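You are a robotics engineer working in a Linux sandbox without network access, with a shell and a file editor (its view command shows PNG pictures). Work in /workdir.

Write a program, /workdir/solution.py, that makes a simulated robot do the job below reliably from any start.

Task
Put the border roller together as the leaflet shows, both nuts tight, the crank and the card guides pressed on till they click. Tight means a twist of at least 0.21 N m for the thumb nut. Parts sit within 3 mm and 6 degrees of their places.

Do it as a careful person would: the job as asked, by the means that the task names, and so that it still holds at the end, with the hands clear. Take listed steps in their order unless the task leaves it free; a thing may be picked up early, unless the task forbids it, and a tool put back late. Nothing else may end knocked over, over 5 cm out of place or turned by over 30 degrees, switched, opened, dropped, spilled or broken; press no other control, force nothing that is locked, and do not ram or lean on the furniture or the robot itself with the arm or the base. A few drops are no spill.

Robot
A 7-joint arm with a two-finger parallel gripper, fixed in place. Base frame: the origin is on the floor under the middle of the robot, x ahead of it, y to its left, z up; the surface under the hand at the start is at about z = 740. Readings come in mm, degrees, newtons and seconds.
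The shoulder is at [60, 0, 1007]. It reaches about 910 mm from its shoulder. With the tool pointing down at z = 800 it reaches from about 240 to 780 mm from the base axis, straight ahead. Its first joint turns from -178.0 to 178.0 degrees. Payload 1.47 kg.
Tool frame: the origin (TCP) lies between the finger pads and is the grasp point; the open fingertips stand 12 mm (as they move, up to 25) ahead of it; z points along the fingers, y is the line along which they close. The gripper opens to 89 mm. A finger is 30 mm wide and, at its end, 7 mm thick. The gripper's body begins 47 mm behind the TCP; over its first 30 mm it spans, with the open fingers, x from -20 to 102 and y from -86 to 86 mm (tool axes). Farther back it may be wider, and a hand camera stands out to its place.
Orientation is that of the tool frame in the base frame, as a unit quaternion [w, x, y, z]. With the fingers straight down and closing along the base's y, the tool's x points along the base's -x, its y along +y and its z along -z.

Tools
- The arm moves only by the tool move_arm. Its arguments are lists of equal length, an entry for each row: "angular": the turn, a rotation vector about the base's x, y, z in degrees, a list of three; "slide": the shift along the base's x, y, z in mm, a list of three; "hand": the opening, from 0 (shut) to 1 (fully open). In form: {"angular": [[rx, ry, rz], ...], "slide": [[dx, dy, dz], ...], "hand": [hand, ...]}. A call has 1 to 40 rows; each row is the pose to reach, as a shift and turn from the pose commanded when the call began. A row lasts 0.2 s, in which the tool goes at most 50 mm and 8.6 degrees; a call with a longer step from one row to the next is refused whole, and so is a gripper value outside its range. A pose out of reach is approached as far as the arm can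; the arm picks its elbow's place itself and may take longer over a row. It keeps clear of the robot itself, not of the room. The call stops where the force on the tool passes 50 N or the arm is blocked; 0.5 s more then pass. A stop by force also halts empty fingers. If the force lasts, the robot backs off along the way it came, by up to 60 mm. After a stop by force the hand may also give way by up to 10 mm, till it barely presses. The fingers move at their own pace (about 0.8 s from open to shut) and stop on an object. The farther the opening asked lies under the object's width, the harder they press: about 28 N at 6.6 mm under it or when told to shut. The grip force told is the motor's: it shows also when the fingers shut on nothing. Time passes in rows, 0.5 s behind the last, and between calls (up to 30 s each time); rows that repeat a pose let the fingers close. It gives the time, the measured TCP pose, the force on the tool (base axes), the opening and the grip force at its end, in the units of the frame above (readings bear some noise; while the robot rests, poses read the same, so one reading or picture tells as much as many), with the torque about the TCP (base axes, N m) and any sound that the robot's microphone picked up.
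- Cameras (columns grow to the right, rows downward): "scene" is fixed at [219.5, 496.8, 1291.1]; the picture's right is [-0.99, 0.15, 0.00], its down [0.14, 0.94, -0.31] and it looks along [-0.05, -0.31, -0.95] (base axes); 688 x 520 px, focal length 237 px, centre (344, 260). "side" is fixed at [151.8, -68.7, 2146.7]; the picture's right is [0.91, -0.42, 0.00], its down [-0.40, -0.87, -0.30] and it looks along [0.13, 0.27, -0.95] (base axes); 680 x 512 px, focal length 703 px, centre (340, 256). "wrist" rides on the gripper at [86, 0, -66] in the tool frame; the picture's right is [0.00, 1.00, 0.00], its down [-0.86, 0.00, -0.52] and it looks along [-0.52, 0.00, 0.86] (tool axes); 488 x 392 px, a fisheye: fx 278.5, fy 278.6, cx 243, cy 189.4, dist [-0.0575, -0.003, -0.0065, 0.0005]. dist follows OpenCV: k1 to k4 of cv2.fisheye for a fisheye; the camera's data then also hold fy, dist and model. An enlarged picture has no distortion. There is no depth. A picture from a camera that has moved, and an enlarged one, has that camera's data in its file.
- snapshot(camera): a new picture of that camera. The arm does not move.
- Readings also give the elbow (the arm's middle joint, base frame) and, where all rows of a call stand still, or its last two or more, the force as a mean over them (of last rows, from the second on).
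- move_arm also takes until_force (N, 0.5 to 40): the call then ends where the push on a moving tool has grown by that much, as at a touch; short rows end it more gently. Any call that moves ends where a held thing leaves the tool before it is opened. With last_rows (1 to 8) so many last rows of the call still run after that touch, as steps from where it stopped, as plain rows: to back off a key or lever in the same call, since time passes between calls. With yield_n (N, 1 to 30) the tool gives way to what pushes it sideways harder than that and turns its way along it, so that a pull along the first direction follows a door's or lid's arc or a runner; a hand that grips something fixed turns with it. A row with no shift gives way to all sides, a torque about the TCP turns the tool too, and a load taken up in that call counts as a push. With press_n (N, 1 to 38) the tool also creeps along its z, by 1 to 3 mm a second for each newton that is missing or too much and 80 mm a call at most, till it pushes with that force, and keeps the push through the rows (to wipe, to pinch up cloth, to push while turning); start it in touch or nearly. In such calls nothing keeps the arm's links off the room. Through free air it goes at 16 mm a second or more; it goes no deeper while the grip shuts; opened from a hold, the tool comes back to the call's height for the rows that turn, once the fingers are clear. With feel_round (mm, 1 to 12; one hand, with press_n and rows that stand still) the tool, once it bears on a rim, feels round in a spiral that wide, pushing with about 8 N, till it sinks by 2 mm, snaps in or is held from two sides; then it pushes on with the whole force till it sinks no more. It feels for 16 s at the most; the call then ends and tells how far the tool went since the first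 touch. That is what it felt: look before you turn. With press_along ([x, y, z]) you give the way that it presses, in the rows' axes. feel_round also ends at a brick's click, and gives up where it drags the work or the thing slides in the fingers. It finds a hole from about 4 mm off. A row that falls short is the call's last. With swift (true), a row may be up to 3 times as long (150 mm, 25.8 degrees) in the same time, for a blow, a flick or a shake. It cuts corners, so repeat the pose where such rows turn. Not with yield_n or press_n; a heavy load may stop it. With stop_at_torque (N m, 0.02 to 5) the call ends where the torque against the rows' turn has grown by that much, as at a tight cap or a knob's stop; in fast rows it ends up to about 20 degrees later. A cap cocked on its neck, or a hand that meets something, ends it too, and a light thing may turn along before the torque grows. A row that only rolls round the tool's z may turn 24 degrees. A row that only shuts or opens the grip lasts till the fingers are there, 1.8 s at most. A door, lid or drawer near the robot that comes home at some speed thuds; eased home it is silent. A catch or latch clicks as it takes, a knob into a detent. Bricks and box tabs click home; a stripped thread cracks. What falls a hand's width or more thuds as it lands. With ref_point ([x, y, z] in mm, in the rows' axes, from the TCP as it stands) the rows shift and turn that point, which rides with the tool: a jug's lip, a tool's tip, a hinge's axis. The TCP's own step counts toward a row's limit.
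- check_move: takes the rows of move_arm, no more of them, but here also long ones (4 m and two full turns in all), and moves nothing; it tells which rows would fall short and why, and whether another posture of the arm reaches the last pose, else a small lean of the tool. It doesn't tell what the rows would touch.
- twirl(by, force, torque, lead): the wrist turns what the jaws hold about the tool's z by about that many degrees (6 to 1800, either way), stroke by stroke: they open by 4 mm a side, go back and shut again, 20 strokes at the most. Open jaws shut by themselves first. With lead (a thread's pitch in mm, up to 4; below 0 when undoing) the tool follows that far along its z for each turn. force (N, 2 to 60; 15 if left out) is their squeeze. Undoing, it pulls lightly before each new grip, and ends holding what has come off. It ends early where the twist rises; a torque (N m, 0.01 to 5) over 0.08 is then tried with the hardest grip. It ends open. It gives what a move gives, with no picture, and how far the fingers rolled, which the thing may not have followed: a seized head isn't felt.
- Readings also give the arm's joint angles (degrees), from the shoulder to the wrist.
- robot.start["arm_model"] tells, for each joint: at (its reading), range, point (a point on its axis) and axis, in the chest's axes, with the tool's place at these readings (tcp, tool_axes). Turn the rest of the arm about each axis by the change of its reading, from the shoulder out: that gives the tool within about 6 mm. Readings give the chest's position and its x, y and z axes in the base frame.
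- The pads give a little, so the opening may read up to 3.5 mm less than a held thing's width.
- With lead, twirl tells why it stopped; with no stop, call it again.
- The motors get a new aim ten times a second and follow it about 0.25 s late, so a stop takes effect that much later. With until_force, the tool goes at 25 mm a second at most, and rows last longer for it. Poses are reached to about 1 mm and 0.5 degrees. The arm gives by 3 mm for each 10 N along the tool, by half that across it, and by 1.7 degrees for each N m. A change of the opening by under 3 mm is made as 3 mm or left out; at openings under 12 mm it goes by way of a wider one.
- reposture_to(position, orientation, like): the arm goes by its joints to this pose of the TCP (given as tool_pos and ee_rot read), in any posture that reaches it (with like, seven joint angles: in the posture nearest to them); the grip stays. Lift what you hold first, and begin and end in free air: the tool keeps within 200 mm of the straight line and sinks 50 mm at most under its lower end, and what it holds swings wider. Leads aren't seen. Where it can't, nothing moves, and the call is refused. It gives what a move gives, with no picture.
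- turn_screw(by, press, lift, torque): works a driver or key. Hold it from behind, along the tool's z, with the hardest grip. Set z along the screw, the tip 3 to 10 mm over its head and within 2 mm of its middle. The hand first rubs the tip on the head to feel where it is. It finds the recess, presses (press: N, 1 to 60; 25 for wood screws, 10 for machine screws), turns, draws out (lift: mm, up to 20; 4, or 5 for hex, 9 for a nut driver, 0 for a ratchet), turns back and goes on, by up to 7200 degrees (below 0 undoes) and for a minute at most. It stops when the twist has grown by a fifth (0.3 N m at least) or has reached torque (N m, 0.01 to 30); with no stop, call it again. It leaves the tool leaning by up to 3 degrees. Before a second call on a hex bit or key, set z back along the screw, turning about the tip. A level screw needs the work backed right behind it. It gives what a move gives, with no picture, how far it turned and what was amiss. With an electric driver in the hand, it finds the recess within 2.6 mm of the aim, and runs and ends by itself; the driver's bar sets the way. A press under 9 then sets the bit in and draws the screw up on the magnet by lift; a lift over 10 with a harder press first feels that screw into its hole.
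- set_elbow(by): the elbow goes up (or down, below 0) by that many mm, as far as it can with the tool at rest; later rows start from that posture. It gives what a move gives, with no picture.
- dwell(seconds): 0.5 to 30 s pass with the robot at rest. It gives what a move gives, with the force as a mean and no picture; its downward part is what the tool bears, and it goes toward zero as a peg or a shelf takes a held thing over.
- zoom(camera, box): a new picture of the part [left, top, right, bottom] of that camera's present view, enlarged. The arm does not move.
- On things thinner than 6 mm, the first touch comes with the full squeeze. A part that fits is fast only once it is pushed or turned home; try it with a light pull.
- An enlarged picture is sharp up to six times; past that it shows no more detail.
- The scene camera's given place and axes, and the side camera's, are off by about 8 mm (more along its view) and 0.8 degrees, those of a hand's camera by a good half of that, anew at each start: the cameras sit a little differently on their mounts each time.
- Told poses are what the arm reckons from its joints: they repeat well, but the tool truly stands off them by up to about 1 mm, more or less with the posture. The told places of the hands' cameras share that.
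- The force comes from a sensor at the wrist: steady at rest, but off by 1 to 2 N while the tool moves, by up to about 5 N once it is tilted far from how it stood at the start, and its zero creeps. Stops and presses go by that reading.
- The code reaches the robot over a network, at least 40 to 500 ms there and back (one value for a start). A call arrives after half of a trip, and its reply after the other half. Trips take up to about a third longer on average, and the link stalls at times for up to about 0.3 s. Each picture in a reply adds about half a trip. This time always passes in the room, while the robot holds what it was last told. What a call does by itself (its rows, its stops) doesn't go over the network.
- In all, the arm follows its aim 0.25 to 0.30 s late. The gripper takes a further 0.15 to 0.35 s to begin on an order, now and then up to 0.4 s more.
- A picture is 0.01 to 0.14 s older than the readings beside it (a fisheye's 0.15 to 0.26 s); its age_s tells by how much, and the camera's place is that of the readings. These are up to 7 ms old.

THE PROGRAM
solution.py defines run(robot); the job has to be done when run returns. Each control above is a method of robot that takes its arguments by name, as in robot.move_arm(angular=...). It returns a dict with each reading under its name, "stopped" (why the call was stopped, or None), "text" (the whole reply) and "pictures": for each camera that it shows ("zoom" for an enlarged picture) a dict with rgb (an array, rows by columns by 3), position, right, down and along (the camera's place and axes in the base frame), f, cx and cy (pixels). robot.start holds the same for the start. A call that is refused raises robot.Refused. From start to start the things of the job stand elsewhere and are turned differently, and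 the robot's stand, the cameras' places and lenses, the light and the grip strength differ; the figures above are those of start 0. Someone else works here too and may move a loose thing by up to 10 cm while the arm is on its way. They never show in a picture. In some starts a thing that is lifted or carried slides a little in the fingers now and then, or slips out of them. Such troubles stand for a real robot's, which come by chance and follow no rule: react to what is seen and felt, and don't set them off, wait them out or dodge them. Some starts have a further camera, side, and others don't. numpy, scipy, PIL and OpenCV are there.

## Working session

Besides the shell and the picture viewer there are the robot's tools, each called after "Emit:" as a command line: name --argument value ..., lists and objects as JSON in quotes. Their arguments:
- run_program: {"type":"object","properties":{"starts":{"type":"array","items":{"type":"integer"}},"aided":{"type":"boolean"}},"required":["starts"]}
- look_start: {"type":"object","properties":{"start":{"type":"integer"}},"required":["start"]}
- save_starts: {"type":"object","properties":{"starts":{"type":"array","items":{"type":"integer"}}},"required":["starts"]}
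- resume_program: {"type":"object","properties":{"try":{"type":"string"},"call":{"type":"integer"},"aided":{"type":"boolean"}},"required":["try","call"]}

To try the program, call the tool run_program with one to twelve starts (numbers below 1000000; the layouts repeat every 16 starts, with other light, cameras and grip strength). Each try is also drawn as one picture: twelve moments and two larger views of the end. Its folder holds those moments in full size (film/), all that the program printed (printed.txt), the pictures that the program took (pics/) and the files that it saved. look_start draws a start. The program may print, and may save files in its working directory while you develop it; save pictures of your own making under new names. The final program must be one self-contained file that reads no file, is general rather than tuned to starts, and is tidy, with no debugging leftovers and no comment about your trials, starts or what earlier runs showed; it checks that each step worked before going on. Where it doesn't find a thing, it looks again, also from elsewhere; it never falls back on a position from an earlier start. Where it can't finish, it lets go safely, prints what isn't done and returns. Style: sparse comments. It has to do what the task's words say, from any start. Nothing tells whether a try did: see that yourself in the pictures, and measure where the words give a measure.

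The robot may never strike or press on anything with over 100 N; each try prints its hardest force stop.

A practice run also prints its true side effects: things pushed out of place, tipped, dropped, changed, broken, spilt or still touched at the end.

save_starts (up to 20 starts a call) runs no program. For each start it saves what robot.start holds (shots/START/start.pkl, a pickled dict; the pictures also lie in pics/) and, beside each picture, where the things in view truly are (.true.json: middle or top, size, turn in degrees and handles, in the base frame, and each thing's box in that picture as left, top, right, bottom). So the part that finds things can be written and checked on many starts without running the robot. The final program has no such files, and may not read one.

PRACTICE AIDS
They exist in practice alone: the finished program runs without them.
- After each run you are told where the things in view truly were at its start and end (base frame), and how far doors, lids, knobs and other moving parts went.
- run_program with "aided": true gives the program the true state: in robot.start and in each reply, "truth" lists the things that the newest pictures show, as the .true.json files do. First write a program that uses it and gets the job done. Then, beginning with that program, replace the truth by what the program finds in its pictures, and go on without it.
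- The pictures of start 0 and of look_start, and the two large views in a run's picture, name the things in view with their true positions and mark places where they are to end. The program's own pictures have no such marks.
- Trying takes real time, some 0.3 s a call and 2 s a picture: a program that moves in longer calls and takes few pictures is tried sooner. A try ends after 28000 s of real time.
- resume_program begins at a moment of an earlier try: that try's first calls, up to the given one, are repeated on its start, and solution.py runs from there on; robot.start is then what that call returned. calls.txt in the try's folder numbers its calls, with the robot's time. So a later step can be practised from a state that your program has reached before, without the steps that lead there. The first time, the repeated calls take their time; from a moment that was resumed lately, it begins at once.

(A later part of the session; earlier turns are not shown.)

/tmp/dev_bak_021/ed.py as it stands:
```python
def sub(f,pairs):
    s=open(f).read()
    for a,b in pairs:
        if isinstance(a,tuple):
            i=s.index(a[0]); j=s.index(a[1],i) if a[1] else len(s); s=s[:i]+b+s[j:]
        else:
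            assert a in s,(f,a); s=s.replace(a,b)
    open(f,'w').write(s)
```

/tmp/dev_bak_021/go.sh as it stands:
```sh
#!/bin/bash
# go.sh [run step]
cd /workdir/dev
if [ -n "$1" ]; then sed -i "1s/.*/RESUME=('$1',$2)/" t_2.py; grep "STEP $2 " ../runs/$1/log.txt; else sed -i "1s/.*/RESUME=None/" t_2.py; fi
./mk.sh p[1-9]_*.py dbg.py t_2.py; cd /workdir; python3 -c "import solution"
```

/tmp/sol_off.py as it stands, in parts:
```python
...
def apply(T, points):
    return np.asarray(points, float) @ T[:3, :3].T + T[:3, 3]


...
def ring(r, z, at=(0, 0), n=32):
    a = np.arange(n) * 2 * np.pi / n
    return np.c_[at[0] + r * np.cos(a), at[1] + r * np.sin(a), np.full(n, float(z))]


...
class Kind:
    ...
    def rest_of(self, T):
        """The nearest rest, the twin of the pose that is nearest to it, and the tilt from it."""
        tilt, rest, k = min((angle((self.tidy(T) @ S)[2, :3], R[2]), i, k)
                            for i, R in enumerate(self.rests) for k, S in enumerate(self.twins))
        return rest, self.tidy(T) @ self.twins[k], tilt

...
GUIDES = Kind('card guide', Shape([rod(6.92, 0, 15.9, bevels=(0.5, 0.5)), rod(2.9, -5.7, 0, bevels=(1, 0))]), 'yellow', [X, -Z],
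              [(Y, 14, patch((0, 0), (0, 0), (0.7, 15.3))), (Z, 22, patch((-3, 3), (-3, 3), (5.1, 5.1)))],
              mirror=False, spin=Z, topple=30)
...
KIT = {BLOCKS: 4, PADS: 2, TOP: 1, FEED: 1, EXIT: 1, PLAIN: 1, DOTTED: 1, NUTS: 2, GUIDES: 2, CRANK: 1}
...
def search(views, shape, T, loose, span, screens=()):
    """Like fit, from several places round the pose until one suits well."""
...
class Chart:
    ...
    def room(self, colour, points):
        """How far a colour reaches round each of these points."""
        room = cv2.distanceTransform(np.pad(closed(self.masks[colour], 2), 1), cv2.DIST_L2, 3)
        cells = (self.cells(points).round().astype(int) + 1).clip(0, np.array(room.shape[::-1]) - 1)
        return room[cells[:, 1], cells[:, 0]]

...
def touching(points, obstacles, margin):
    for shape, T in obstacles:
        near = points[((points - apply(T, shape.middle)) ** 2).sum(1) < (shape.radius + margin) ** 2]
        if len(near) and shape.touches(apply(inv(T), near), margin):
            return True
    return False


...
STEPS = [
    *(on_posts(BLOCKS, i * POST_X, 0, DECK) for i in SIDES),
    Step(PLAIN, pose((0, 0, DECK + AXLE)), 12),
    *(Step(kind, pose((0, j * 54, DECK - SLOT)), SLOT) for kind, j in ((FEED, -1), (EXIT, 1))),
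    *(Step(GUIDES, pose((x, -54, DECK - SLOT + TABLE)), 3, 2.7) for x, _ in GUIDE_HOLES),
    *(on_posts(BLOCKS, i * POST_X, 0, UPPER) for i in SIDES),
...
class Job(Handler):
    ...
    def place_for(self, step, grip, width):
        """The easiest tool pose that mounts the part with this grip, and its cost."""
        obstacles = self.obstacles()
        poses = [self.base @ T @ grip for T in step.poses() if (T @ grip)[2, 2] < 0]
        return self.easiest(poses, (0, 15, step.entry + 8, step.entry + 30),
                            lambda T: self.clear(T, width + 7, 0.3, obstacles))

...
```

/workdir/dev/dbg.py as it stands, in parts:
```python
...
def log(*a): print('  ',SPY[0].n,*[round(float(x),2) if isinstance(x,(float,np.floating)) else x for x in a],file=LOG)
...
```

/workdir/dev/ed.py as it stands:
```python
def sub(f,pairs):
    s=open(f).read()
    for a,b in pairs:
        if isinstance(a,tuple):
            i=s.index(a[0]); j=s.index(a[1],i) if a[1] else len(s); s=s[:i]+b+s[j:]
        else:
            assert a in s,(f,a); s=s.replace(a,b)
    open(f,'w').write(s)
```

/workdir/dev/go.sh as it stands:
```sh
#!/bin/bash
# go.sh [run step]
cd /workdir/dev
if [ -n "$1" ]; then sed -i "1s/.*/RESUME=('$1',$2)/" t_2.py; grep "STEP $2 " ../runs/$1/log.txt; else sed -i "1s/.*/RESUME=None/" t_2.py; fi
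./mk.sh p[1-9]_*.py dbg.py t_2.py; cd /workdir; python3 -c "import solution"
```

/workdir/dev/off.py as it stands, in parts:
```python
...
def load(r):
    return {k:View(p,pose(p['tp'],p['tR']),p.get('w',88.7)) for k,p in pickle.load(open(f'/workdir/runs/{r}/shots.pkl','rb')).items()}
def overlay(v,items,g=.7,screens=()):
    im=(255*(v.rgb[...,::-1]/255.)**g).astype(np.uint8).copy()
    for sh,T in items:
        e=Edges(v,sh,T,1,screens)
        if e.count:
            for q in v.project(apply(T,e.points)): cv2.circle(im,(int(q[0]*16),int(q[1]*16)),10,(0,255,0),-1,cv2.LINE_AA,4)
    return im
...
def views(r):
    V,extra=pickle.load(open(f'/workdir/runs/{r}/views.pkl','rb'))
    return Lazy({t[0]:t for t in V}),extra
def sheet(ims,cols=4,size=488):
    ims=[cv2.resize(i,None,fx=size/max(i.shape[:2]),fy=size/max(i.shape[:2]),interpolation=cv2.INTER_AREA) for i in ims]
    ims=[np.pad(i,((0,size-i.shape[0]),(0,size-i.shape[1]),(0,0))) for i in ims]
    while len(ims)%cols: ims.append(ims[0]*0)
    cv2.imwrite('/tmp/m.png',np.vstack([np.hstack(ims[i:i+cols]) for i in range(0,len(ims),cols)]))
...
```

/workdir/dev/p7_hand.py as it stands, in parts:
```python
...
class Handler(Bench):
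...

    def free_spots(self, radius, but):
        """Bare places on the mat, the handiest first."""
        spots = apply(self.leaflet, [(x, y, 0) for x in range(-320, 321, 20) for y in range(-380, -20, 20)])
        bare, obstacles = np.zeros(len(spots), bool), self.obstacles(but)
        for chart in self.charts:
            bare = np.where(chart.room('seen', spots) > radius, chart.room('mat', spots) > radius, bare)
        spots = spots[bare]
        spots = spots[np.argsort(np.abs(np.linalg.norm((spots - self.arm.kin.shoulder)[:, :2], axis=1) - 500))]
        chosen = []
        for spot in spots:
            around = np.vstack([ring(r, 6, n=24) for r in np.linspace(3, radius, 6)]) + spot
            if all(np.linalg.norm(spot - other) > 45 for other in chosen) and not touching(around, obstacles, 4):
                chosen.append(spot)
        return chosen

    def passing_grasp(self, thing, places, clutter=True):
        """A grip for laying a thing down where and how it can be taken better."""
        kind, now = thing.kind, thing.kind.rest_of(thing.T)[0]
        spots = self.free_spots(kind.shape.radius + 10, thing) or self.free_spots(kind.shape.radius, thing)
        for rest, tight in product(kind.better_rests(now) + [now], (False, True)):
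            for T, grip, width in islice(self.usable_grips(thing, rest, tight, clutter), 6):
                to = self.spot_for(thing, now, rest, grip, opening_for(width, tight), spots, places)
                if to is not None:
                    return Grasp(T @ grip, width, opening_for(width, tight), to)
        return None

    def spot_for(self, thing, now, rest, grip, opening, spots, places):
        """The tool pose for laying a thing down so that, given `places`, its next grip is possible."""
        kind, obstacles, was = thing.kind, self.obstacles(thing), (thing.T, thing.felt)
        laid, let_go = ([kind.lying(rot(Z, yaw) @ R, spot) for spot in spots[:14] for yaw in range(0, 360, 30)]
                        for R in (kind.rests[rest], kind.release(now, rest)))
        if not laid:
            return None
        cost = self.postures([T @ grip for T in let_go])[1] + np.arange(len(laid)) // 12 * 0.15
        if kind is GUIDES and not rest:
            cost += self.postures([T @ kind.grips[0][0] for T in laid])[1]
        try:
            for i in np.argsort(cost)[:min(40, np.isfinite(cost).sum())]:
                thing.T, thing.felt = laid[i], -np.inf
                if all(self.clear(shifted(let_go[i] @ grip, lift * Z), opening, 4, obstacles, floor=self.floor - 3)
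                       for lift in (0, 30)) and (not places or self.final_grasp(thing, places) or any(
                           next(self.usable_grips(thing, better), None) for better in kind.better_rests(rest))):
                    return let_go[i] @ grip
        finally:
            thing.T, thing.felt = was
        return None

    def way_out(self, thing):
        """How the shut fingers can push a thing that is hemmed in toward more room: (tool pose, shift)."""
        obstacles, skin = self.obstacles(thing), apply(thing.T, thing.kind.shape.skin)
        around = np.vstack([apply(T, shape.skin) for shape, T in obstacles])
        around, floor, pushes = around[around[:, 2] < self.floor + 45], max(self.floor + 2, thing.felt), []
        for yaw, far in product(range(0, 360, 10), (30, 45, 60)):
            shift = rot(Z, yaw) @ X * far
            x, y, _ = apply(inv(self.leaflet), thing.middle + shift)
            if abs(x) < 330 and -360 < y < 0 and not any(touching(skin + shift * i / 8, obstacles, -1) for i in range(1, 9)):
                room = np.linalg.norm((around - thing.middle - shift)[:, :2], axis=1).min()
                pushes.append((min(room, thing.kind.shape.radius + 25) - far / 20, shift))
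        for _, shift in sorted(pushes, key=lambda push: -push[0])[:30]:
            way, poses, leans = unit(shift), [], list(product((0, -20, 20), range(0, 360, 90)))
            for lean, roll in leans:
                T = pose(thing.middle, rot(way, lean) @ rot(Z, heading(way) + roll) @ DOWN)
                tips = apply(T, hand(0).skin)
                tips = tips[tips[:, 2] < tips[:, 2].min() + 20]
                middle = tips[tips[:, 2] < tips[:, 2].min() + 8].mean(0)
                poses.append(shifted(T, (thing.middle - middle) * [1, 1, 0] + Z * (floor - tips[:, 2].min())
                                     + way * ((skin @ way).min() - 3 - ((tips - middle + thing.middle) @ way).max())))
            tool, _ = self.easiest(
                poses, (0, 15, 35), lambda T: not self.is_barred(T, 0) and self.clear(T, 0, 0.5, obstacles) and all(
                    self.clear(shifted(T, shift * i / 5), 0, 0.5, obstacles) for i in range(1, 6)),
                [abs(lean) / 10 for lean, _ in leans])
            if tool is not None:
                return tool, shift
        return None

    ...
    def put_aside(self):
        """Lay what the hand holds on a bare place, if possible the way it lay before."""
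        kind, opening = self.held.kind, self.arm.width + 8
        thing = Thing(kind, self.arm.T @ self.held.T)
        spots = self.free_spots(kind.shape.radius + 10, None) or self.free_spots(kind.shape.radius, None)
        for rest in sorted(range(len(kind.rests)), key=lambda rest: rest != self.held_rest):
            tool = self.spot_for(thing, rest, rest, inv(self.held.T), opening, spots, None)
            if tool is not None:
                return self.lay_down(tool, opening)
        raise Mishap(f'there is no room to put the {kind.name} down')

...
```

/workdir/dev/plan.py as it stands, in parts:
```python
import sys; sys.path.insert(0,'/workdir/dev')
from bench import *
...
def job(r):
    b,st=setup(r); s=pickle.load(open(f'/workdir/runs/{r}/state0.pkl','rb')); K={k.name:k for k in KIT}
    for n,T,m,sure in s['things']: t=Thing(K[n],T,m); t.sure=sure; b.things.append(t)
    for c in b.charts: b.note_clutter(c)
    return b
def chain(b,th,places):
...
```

View /tmp/m.png

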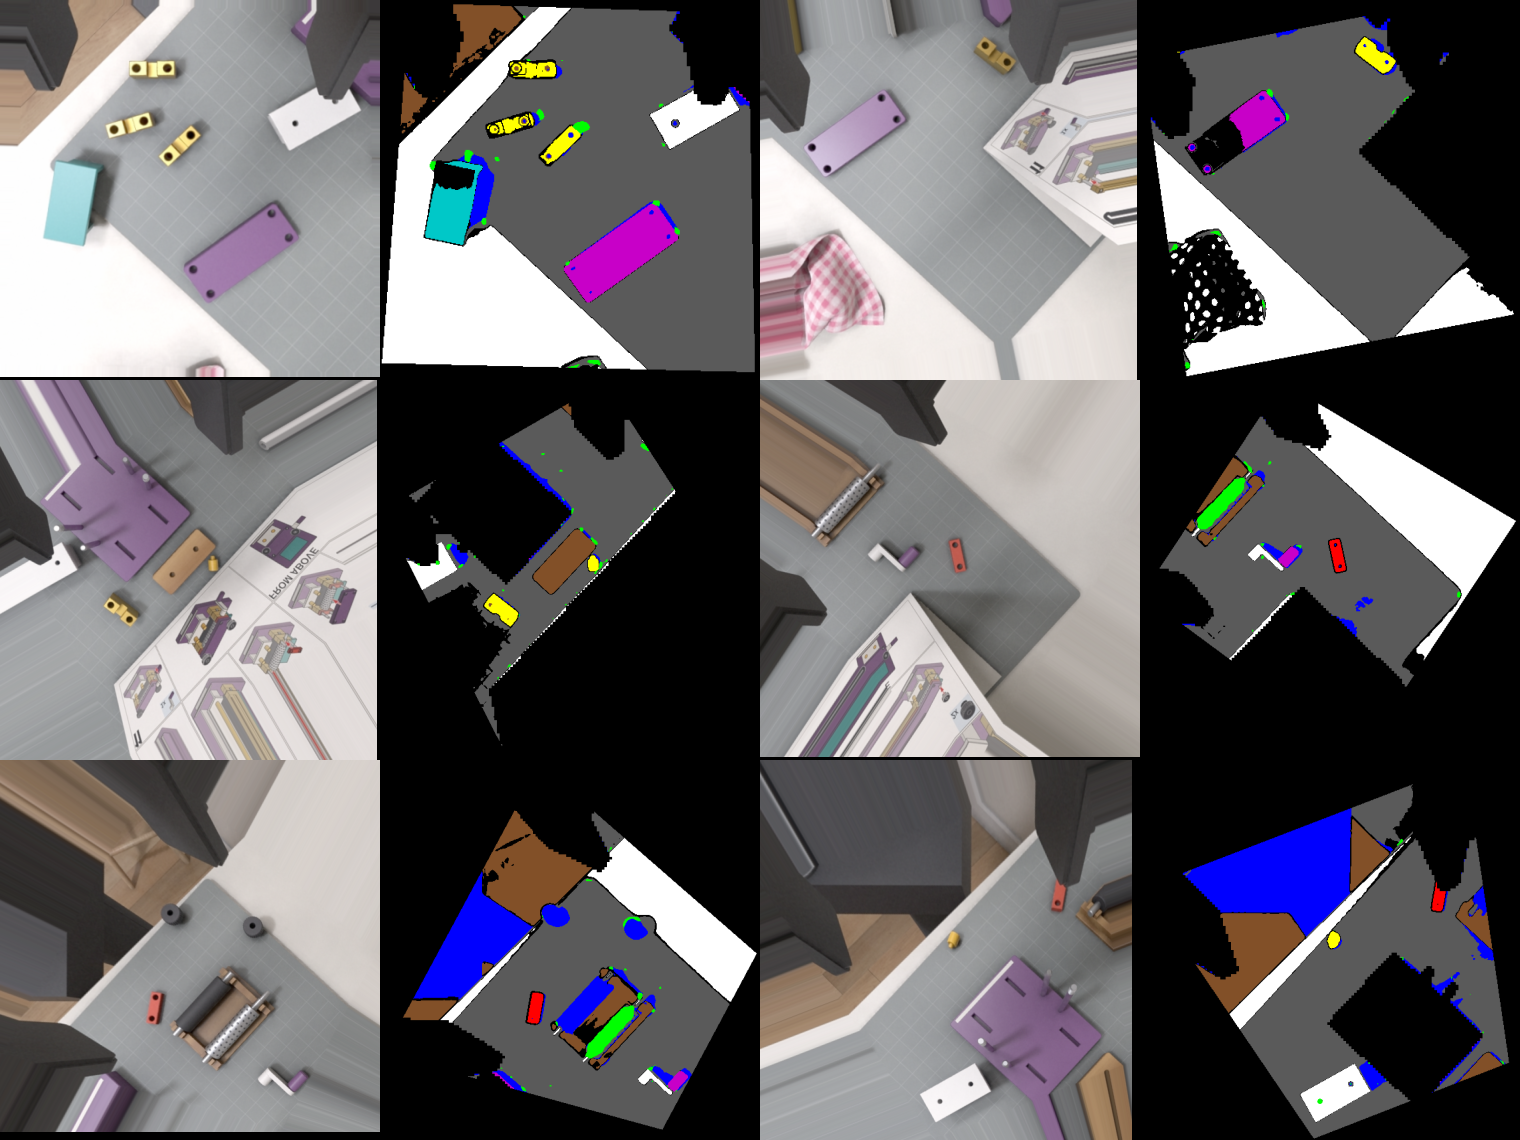

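```bash
cd /workdir/dev && cat > /tmp/e.py <<'E'
import sys; sys.path.insert(0,'/workdir/dev')
from ed import sub
sub('p7_hand.py',[
(("    def free_spots(self","    def passing_grasp"),'''    def free_spots(self, thing):
        """Bare places on the mat for a thing, the roomiest and handiest first."""
        spots = apply(self.leaflet, [(x, y, 0) for x in range(-320, 321, 20) for y in range(-380, -20, 20)])
        spots = spots[np.argsort(np.abs(np.linalg.norm((spots - self.arm.kin.shoulder)[:, :2], axis=1) - 500))]
        rooms = [(chart.room('seen', spots), chart.room('mat', spots)) for chart in self.charts]
        chosen, obstacles = [], self.obstacles(thing)
        for radius in thing.kind.shape.radius + np.array([10, 0, -7]):
            bare, around = np.zeros(len(spots), bool), np.vstack([ring(r, 6, n=24) for r in np.linspace(3, radius, 6)])
            for seen, mat in rooms:
                bare = np.where(seen > radius, mat > radius, bare)
            for spot in spots[bare]:
                if all(np.linalg.norm(spot - other) > 45 for other in chosen) and not touching(around + spot, obstacles, 4):
                    chosen.append(spot)
        return chosen[:16]

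'''),
("""        kind, now = thing.kind, thing.kind.rest_of(thing.T)[0]
        spots = self.free_spots(kind.shape.radius + 10, thing) or self.free_spots(kind.shape.radius, thing)
""","""        kind, now, spots = thing.kind, thing.kind.rest_of(thing.T)[0], self.free_spots(thing)
"""),
("for spot in spots[:14] for","for spot in spots for"),
("        spots = self.free_spots(kind.shape.radius + 10, None) or self.free_spots(kind.shape.radius, None)\n","        spots = self.free_spots(thing)\n"),
])
E
python3 /tmp/e.py && ./go.sh && OMP_NUM_THREADS=1 timeout 550 python3 plan.py 021_start{14,12,1,15} ; cat > /tmp/h.py <<'E'
import sys; sys.path.insert(0,'/workdir/dev')
from plan import *
b=job('021_start14')
step=STEPS[6]; places=[b.place_for(step,*g)[1] for g in GUIDES.grips]
for th in [t for t in b.things if t.kind is GUIDES]:
    t=time.time(); print(th.middle,b.way_out(th),time.time()-t); print(chain(b,th,places),time.time()-t)
E
OMP_NUM_THREADS=1 python3 /tmp/h.py; ./go.sh 021_start14 6
```

```text
021_start14:  bea0:F bea1:10F bea2:0F bea3:10F pre0:F pre1:0F top0:nF fee0:F fee1:0F fee2:210F fee3:210F exi0:F exi1:0F exi2:210F exi3:310F pla0:F dot0:F thu0:F thu1:0F thu2:210F car0:0F(10s) car1:00F(15s) cra0:F cra1:F
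021_start12:  bea0:F bea1:10F bea2:0F bea3:10F pre0:0F pre1:0F top0:F fee0:F fee1:0F fee2:10F fee3:210F exi0:F exi1:0F exi2:10F exi3:210F pla0:F dot0:nX@[812. 109.]r760 thu0:F thu1:0F thu2:10F car0:0F car1:00F(9s) cra0:nF cra1:F
021_start1:  bea0:F bea1:0F bea2:0F bea3:20F pre0:F pre1:0F top0:F fee0:F fee1:10F fee2:210F fee3:10F exi0:F exi1:10F exi2:10F exi3:3210F pla0:F dot0:F thu0:F thu1:0F thu2:10F car0:0F car1:0F cra0:F cra1:1F
021_start15:  bea0:F bea1:10F bea2:20F bea3:20F pre0:F pre1:0F top0:nF fee0:F fee1:10F fee2:10F fee3:310F exi0:F exi1:0F exi2:210F exi3:10F pla0:F dot0:F thu0:F thu1:10F thu2:10F car0:0F car1:0F cra0:F cra1:F
[410.93 528.65 752.71] (array([[  0.64,  -0.77,   0.  , 391.58],
       [ -0.77,  -0.64,   0.  , 551.69],
       [  0.  ,   0.  ,  -1.  , 772.3 ],
       [  0.  ,   0.  ,   0.  ,   1.  ]]), array([ 38.57, -45.96,   0.  ])) 1.0692570209503174
n0F 6.915514707565308
[153.58 309.51 752.69] (array([[  0.  ,   1.  ,   0.  , 130.74],
       [  1.  ,  -0.  ,   0.  , 310.39],
       [  0.  ,   0.  ,  -1.  , 772.3 ],
       [  0.  ,   0.  ,   0.  ,   1.  ]]), array([30.,  0.,  0.])) 0.2712440490722656
0F 10.096435785293579
[-46.32 551.42 752.78] (array([[  0.  ,   1.  ,   0.  , -19.89],
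       [  1.  ,  -0.  ,   0.  , 552.3 ],
       [  0.  ,   0.  ,  -1.  , 772.3 ],
       [  0.  ,   0.  ,   0.  ,   1.  ]]), array([-30.,   0.,   0.])) 0.24595236778259277
0F 9.144777059555054
[-21.12 546.39 752.78] (array([[  0.34,   0.94,   0.  ,   3.66],
       [  0.94,  -0.34,   0.  , 538.3 ],
       [  0.  ,   0.  ,  -1.  , 772.3 ],
       [  0.  ,   0.  ,   0.  ,   1.  ]]), array([-28.19,  10.26,   0.  ])) 0.3116142749786377
0F 9.357067108154297
STEP 6 card guide 358 80
```

```bash
cd /workdir/dev && cat > /tmp/e.py <<'E'
import sys; sys.path.insert(0,'/workdir/dev')
from ed import sub
sub('p7_hand.py',[
("""                pushes.append((min(room, thing.kind.shape.radius + 25) - far / 20, shift))
""","""                beyond = max(0, np.linalg.norm((thing.middle + shift - self.arm.kin.shoulder)[:2]) - 650)
                pushes.append((min(room, thing.kind.shape.radius + 25) - far / 20 - beyond / 2, shift))
"""),
])
E
python3 /tmp/e.py && ./go.sh 021_start14 6
```

```text
STEP 6 card guide 358 80
```

Emit:
resume_program --try "021_start14" --call 358

```text
start 14: the program ran to its end; ended at 1735 s after 408 calls; force stops 0; side effects: none; picture: runs/022_start14/film.png
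truly, at the start (base frame, mm): roller base middle [264.0, 445.0, 798.0], turned -48.0 degrees; bearing block middle [274.0, 596.0, 759.0], turned -53.0 degrees; bearing block middle [-6.0, 487.0, 759.0], turned 90.0 degrees; bearing block middle [25.0, 572.0, 759.0], turned 46.0 degrees; bearing block middle [-31.0, 550.0, 759.0], turned 74.0 degrees; pressure pad middle [314.0, 235.0, 750.0], turned -170.0 degrees; pressure pad middle [617.0, 347.0, 750.0], turned 168.0 degrees; plain roller middle [399.0, 230.0, 766.0], turned 42.0 degrees; dotted roller middle [449.0, 264.0, 766.0], turned 42.0 degrees; feed table middle [168.0, 535.0, 766.0], turned -30.0 degrees; exit table middle [-91.0, 632.0, 763.0], turned 101.0 degrees; top bridge middle [95.0, 696.0, 752.0], turned -36.0 degrees; card guide middle [410.0, 528.0, 753.0], turned -46.0 degrees; card guide middle [153.0, 309.0, 753.0], turned 62.0 degrees; thumb nut middle [346.0, 90.0, 755.0], turned -48.0 degrees; thumb nut middle [472.0, 110.0, 755.0], turned 176.0 degrees
truly, at the end (base frame, mm): roller base middle [264.0, 445.0, 798.0], turned -48.0 degrees; bearing block middle [227.0, 486.0, 777.0], turned 133.0 degrees; bearing block middle [227.0, 486.0, 804.0], turned -47.0 degrees; bearing block middle [302.0, 405.0, 777.0], turned -47.0 degrees; bearing block middle [131.0, 485.0, 759.0], turned 99.0 degrees; pressure pad middle [301.0, 405.0, 819.0], turned -48.0 degrees; plain roller middle [264.0, 446.0, 785.0], turned -137.0 degrees; dotted roller middle [273.0, 442.0, 811.0], turned -137.0 degrees; feed table middle [224.0, 409.0, 777.0], turned 132.0 degrees; exit table middle [304.0, 482.0, 777.0], turned 132.0 degrees; top bridge middle [264.0, 446.0, 831.0], turned -48.0 degrees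; card guide middle [240.0, 392.0, 803.0], turned 61.0 degrees; card guide middle [208.0, 427.0, 803.0], turned 2.0 degrees; thumb nut middle [314.0, 416.0, 845.0], turned 28.0 degrees; thumb nut middle [214.0, 475.0, 846.0], turned -98.0 degrees; roller crank middle [345.0, 395.0, 799.0], turned 46.0 degrees
DONE
```

```bash
cd /workdir/runs && cut -c1-220 022_start14/log.txt | head -120
```

```text
STEP 6 card guide 358 1
   362 examine card guide [0.99, 0.99] (0, 2.706610585638289e-05) [410.47 527.75 752.74]
   368 nudge [ 38.57 -45.96   0.  ] [-0.19 -0.26 -5.5   0.    0.    0.05]
   378 examine card guide [0.99, 0.99] (0, 2.7875415369281657e-05) [410.44 527.62 752.75]
   385 nudge [-19.28  22.98   0.  ] [-28.92  -0.02  -1.1   -0.06   0.15  -0.1 ]
   394 examine card guide [0.99, 0.99] (0, 2.9203551901600882e-05) [392.24 549.29 752.74]
   401 nudge [ 38.57 -45.96   0.  ] [ 0.21 -0.11 -4.6   0.05  0.1  -0.1 ]
   411 examine card guide [0.99, 0.99] (0, 2.161582222402456e-05) [392.11 549.32 752.74]
   416 take False lean 10 0.91 [0.01 0.73 1.14 0.63 0.   0.  ] [393.42 549.53 752.75]
   420 touched 11.63
   428 examine card guide [0.99, 0.99] (0, 2.4920832290610958e-05) [392.14 549.71 752.74]
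   432 take False lean 30 1.0 [ 0.01  0.2  -0.37 -0.07  0.02  0.  ] [391.99 549.31 752.75]
   437 gripped 13.9 [ 0.24  0.07  0.28  0.07 -0.15 -0.14]
   442 held [ 0.13 -0.62 -0.14 -0.    0.06  0.07] 0.82 [ 0.54 -0.64 -0.57 -0.02  0.63  0.08]
   444 laid -0.55
   451 examine card guide [0.99, 0.97] (0, 2.586807346968433e-05) [ 55.04 498.69 752.74]
   457 take True lean 65 0.99 [ 0.    0.32  0.68 -0.34  0.01 -0.  ] [ 55.81 498.73 752.75]
   460 gripped 13.5 [-0.31  0.59  0.08  0.12 -0.27 -0.13]
   467 held [-0.27 -0.09 -0.11 -0.    0.02  0.01] 0.84 [ 0.95  0.02 -1.36  0.02  2.5  -0.03]
   468 base 0.82 [-0.12  0.02  0.   -0.    0.    0.17]
   469 play 0.96 [-0.25 -0.31  0.17 -0.02  0.01  0.32]
   470 hover 0 [-0.1  -0.17  0.05 -0.19  0.02 -0.1 ]
   471 seat 0.23 [ 0.1 -1.6  2. ] []
   474 sits None 1.0 1.0 [-0.56  0.4   0.  ] 0.05
   479 press 0.7 ['snap']
STEP 7 bearing block 481 18
   485 examine bearing block [0.98, 0.98] (0, 0.00012804043116654485) [ -6.04 486.15 758.33]
   488 take False lean 0 0.9 [-0.16  0.2   0.    0.   -0.   -0.27] [ -6.24 485.99 758.33]
   493 gripped 50.2 [ 0.29 -0.06  0.48  0.    0.32  0.48]
   498 held [-0.08 -0.36 -0.56  0.    0.12 -0.06] 0.98 [ 0.38 -0.42 -1.06  0.    0.52 -0.1 ]
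   500 laid 0.67
   505 examine bearing block [0.96, 0.96] (0, 1.9052738927482492e-05) [406.84 388.91 758.33]
   508 take True lean 0 0.97 [ 0.02 -0.05  0.   -0.   -0.   -0.03] [406.9  388.9  758.33]
   512 gripped 50.2 [-0.01 -0.23  0.28 -0.06  0.1   0.28]
   518 held [-0.89 -0.44 -0.95  0.01  0.06 -0.15] 0.98 [-0.69 -0.45 -1.18 -0.01 -0.1  -0.18]
   519 base 0.88 [ 0.38  0.36  0.01 -0.01 -0.    0.18]
   522 hover 0 [ 0.47  1.01 -0.   -0.05  0.16 -0.17]
   523 seat 0.95 [-0.7 -0.5  6.8] []
   527 sits None 0.97 0.47 [ 0.62 -0.19  0.69] 1.39
STEP 8 bearing block 527 22
   555 examine bearing block [0.76, 0.96] (0, 0.000141438111995502) [-31.13 549.21 758.32]
   558 take True lean 0 0.98 [-0.14  0.1   0.   -0.   -0.   -0.11] [-31.27 549.1  758.33]
   562 gripped 50.2 [ 0.2  -0.02  0.18 -0.18 -0.14 -0.05]
   565 STOP reposture_to the held thing left the tool; the commanded pose is now the measured one [153.3, 477.5, 967.1] 24.4
   565 HEARD thud
   565 MISHAP the part slipped out of the fingers 17 ['mount', 'bring', 'travel', 'swing_to', 'call']
   570 base 0.86 [-0.39 -0.27  0.03 -0.    0.   -0.01]
   573 sits 140 0.57 0.56 [ 0.06 -0.37  0.47] 0.37
STEP 9 dotted roller 573 33
   576 examine dotted roller [0.85, 0.83] (0, 2.699869328381916e-06) [448.66 264.15 766.62]
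   581 take True lean 0 0.76 [ 0.11 -0.33 -0.23  0.58  0.   -0.02] [448.48 263.84 766.39]
   589 gripped 25.1 [-0.79  0.22 -0.04  0.05  0.11 -0.16]
   595 held [ 0.17 -0.43 -0.11 -0.    0.09 -0.06] 0.87 [ 0.38 -0.42 -0.39 -0.01  0.37 -0.06]
   596 base 0.88 [ 0.33 -0.37 -0.01 -0.   -0.    0.05]
   597 hover 0 [ 0.36 -0.16 -0.   -0.    0.09 -0.23]
   598 seat 0.49 [ 0.1 -2.3  4.9] []
   602 sits None 0.94 0.97 [-0.81  0.51  1.38] 1.52
STEP 10 pressure pad 602 37
   608 examine pressure pad [1.0, 1.0] (0, 6.794343336483098e-05) [616.4  347.28 749.83]
   613 take True lean 0 0.98 [ 0.13 -0.    0.   -0.   -0.   -0.01] [616.28 347.31 749.83]
   621 gripped 50.2 [-0.63  0.02  0.08 -0.01 -0.11  0.18]
   627 held [-0.45 -0.09 -0.32  0.01 -0.09 -0.19] 0.97 [ 0.21 -0.28 -1.    0.03  0.29 -0.16]
   628 base 0.91 [ 0.01  0.36  0.04 -0.    0.    0.07]
   629 hover 0 [-0.27 -0.45 -0.    0.45 -0.03  0.16]
   630 seat -0.38 [ 2.  -4.4  5.8] []
   634 sits None 0.93 0.99 [-0.76 -0.3   1.49] 3.4
STEP 11 pressure pad 634 38
   638 examine pressure pad [1.0, 1.0] (0, 1.7455443435103742e-05) [313.29 235.12 749.83]
   641 take True lean 0 0.98 [-0.16  0.02  0.    0.    0.   -0.05] [313.13 235.11 749.83]
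   645 gripped 50.2 [ 0.1   0.21 -0.22  0.   -0.   -0.11]
   651 held [-1.06 -0.19 -0.53 -0.04 -0.11  0.61] 0.93 [-1.08 -0.2  -0.51 -0.2  -1.36  0.55]
   652 base 0.82 [-0.41 -0.94  0.06 -0.    0.   -0.06]
   654 hover 0 [ 0.11  0.09  0.    0.01 -0.    0.14]
   655 seat 31.13 [ 0.4 -0.7  0.2] []
   656 felt -2.47 [ 0.4 -1.1  1.8] the tool went since the first touch: [0.7, -0.6, -32.3] | stopped in row 3: it sank and bears again, or is held from two sides; the commanded pose is now the measured one {'the tool wen
   659 sits None 0.94 0.93 [ 0.07  0.62 -1.09] 2.02
STEP 12 top bridge 659 40
   663 examine top bridge [1.0, 0.87] (0, 0.0001460052788242717) [ 94.79 695.38 751.83]
   668 take True lean 0 0.94 [ 0.32 -0.24  0.67 -0.11  0.04  0.11] [ 94.67 695.76 752.5 ]
   672 gripped 50.2 [-0.33 -0.17  0.21  0.11  0.04 -0.24]
   677 held [-0.2  -0.22 -0.15 -0.01 -0.07  0.07] 0.86 [-0.19 -0.22 -0.17 -0.09 -0.08  0.08]
   678 base 0.76 [-0.72  1.5   0.02  0.   -0.   -0.58]
   680 hover 0 [-0.5  -0.08 -0.    0.04  0.12  0.14]
   681 seat 0.12 [ 0.8 -3.7  5.5] []
   685 sits None 0.83 0.91 [ 0.99 -0.43  1.25] 0.16
STEP 13 thumb nut 685 42
   691 examine thumb nut [1.0, 1.0, 0.99] (0, 3.896613942267494e-05) [471.43 109.42 754.97]
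   695 take True lean 0 0.97 [ 0.04  0.06 -0.    0.    0.    1.02] [471.47 109.48 754.97]
   698 gripped 30.0 [ 0.35 -0.35  0.22 -0.26 -0.01 -0.07]
   704 held [-0.03 -0.28 -0.21  0.   -0.2   0.  ] 0.96 [ 0.1  -0.26 -0.36  0.03 -0.66  0.01]
   705 base 0.98 [ 0.86 -0.39 -0.    0.    0.    0.6 ]
   706 hover 0 [-0.54 -0.21 -0.   -0.11  0.12 -0.  ]
   707 seat -0.29 [ 0.3 -2.   4.7] []
   709 twirl 4.51 fingers rolled: 1160.0 | strokes: 7 {'fingers rolled': 1160.0, 'strokes': 7}
   710 twirl 2.61 fingers rolled: 890.0 | strokes: 6 {'fingers rolled': 890.0, 'strokes': 6}
   711 twirl 2.51 fingers rolled: 138.0 | strokes: 3 | stopped: the twist at the wrist rose to the torque asked for {'fingers rolled': 138.0, 'strokes': 3}
   714 base 0.78 [-0.48  0.48  0.02 -0.   -0.   -0.04]
   715 sits None 0.99 0.98 [0.13 0.11 0.76] 0.19
STEP 14 thumb nut 715 44
   719 examine thumb nut [0.83, 0.41, 0.58] (0, 8.223750564892042e-05) [345.03  90.49 754.98]
   722 take True lean 0 0.86 [ 0.24  0.25  0.    0.   -0.   -3.61] [345.27  90.73 754.98]
   727 gripped 29.7 [ 0.15 -0.51 -0.39 -0.04  0.23 -0.05]
   732 held [-0.22 -0.48 -0.38 -0.   -0.21  0.  ] 0.97 [ 0.08 -0.46 -0.75 -0.04 -0.83  0.01]
   733 base 0.88 [ 0.14 -1.   -0.01 -0.   -0.    0.02]
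   734 hover 0 [ 0.72  0.15 -0.    0.22  0.02 -0.05]
   735 seat -1.52 [ 0.5 -0.8  0.6] []
   736 twirl 3.31 fingers rolled: 1050.0 | strokes: 7 {'fingers rolled': 1050.0, 'strokes': 7}
   737 twirl -0.09 fingers rolled: 900.0 | strokes: 6 {'fingers rolled': 900.0, 'strokes': 6}
   738 twirl -1.39 fingers rolled: 488.0 | strokes: 6 | stopped: the twist at the wrist rose to the torque asked for {'fingers rolled': 488.0, 'strokes': 6}
   741 base 0.77 [ 0.39  0.39  0.03 -0.   -0.   -0.06]
   742 sits None 0.99 0.99 [ 0.06  0.18 -0.06] 0.58
STEP 15 crank 742 46
   747 examine crank [0.96, 0.6] (0, 2.8213311528866332e-05) [519.36 343.31 754.78]
   750 take True lean 0 0.98 [ 0.22 -0.1   0.    0.   -0.    0.16] [519.45 343.17 754.78]
   752 gripped 57.8 [-0.01  0.65 -0.37  0.16 -0.26 -0.31]
   756 held [-0.52 -0.53 -0.32  0.02  0.02 -0.26] 0.57 [-0.38 -0.54 -0.47  0.14 -0.06 -0.26]
   757 base 0.81 [ 0.27 -0.93  0.01 -0.   -0.    0.08]
   758 play 0.0 [0. 0. 0. 0. 0. 0.]
   761 hover 0 [-0.01 -0.78  0.22  0.07 -0.2   0.19]
   762 seat 1.15 [ 4.2 -5.7  0.3] ['snap']
```

View /workdir/runs/022_start14/film.png

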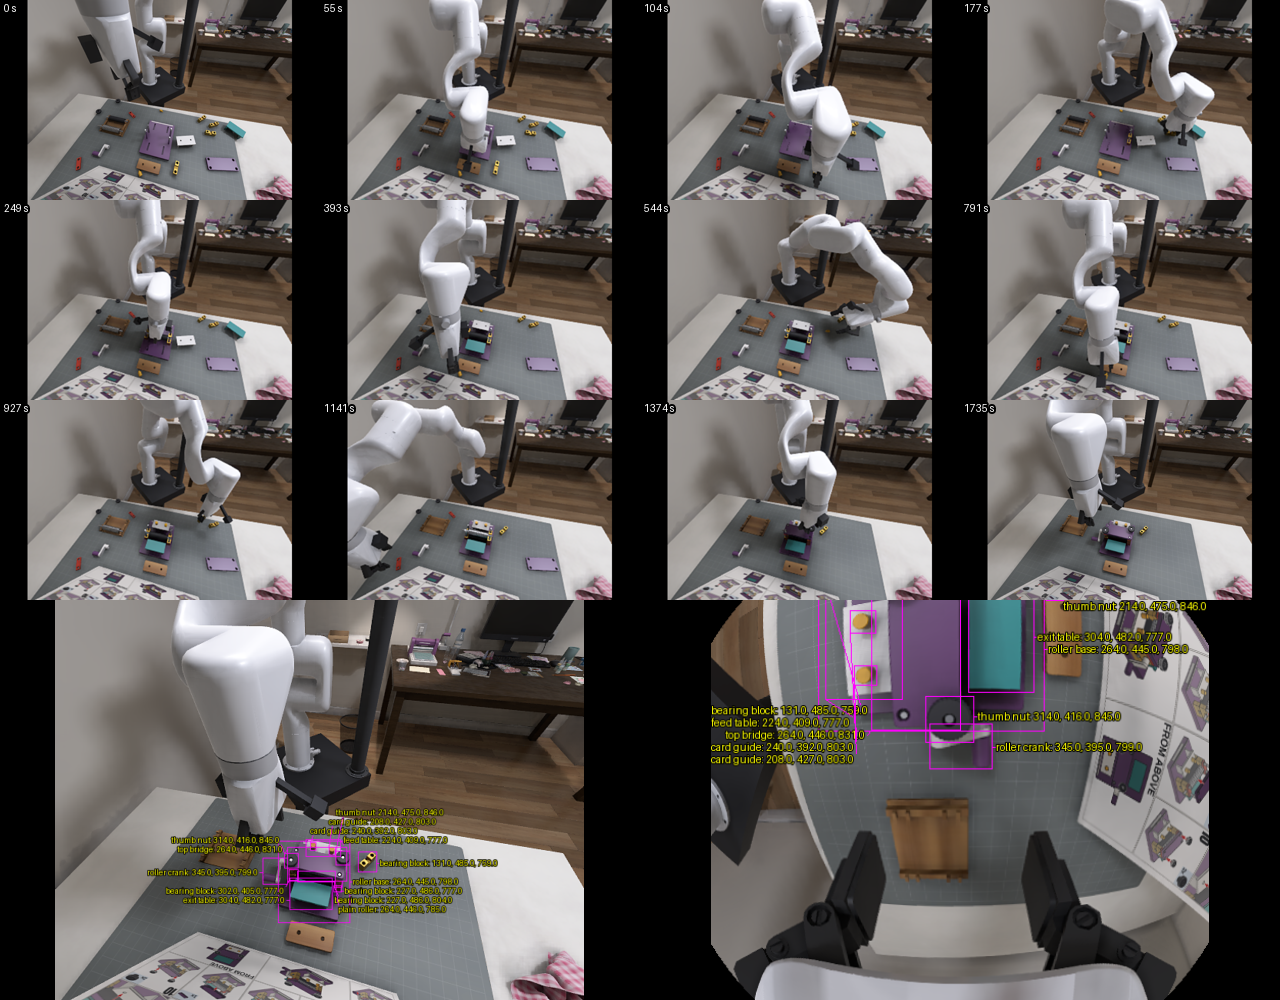

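```bash
cd /workdir/runs && python3 - <<'E'
import glob,re,collections
d=collections.defaultdict(list)
for f in glob.glob('0[12]*/log.txt'):
    if int(f[:3])<17: continue
    k=None
    for l in open(f):
        if l.startswith('STEP'): k=int(l.split()[1])
        m=re.search(r'sits (\S+) ([\d.]+) ([\d.]+) \[',l)
        if m: d[k].append((float(m[2]),float(m[3]),m[1],f[:-8]))
for k in sorted(d):
    v=sorted(d[k]); print(k,len(v),[(a,b,c) +((e,) if a<0.7 else ()) for a,b,c,e in v[:6]],'colour min',sorted(x[1] for x in v)[:4])
E
cat > /tmp/h.py <<'E'
import sys; sys.path.insert(0,'/workdir/dev')
from off import *
r='022_start14'
V,_=views(r); N=pickle.load(open(f'/workdir/runs/{r}/notes.pkl','rb')); K={k.name:k for k in KIT}
ims=[]
for name,ns,T,tag in N:
    if tag=='sits' and ns[0] in (527,573,602,659): ims+=[overlay(V[ns[0]],[(K[name].shape,T)])]
sheet(ims,2,450)
E
rm -f /tmp/m.png; OMP_NUM_THREADS=1 python3 /tmp/h.py
```

```text
Traceback (most recent call last):
  File "<stdin>", line 10, in <module>
TypeError: '<' not supported between instances of 'NoneType' and 'int'
```

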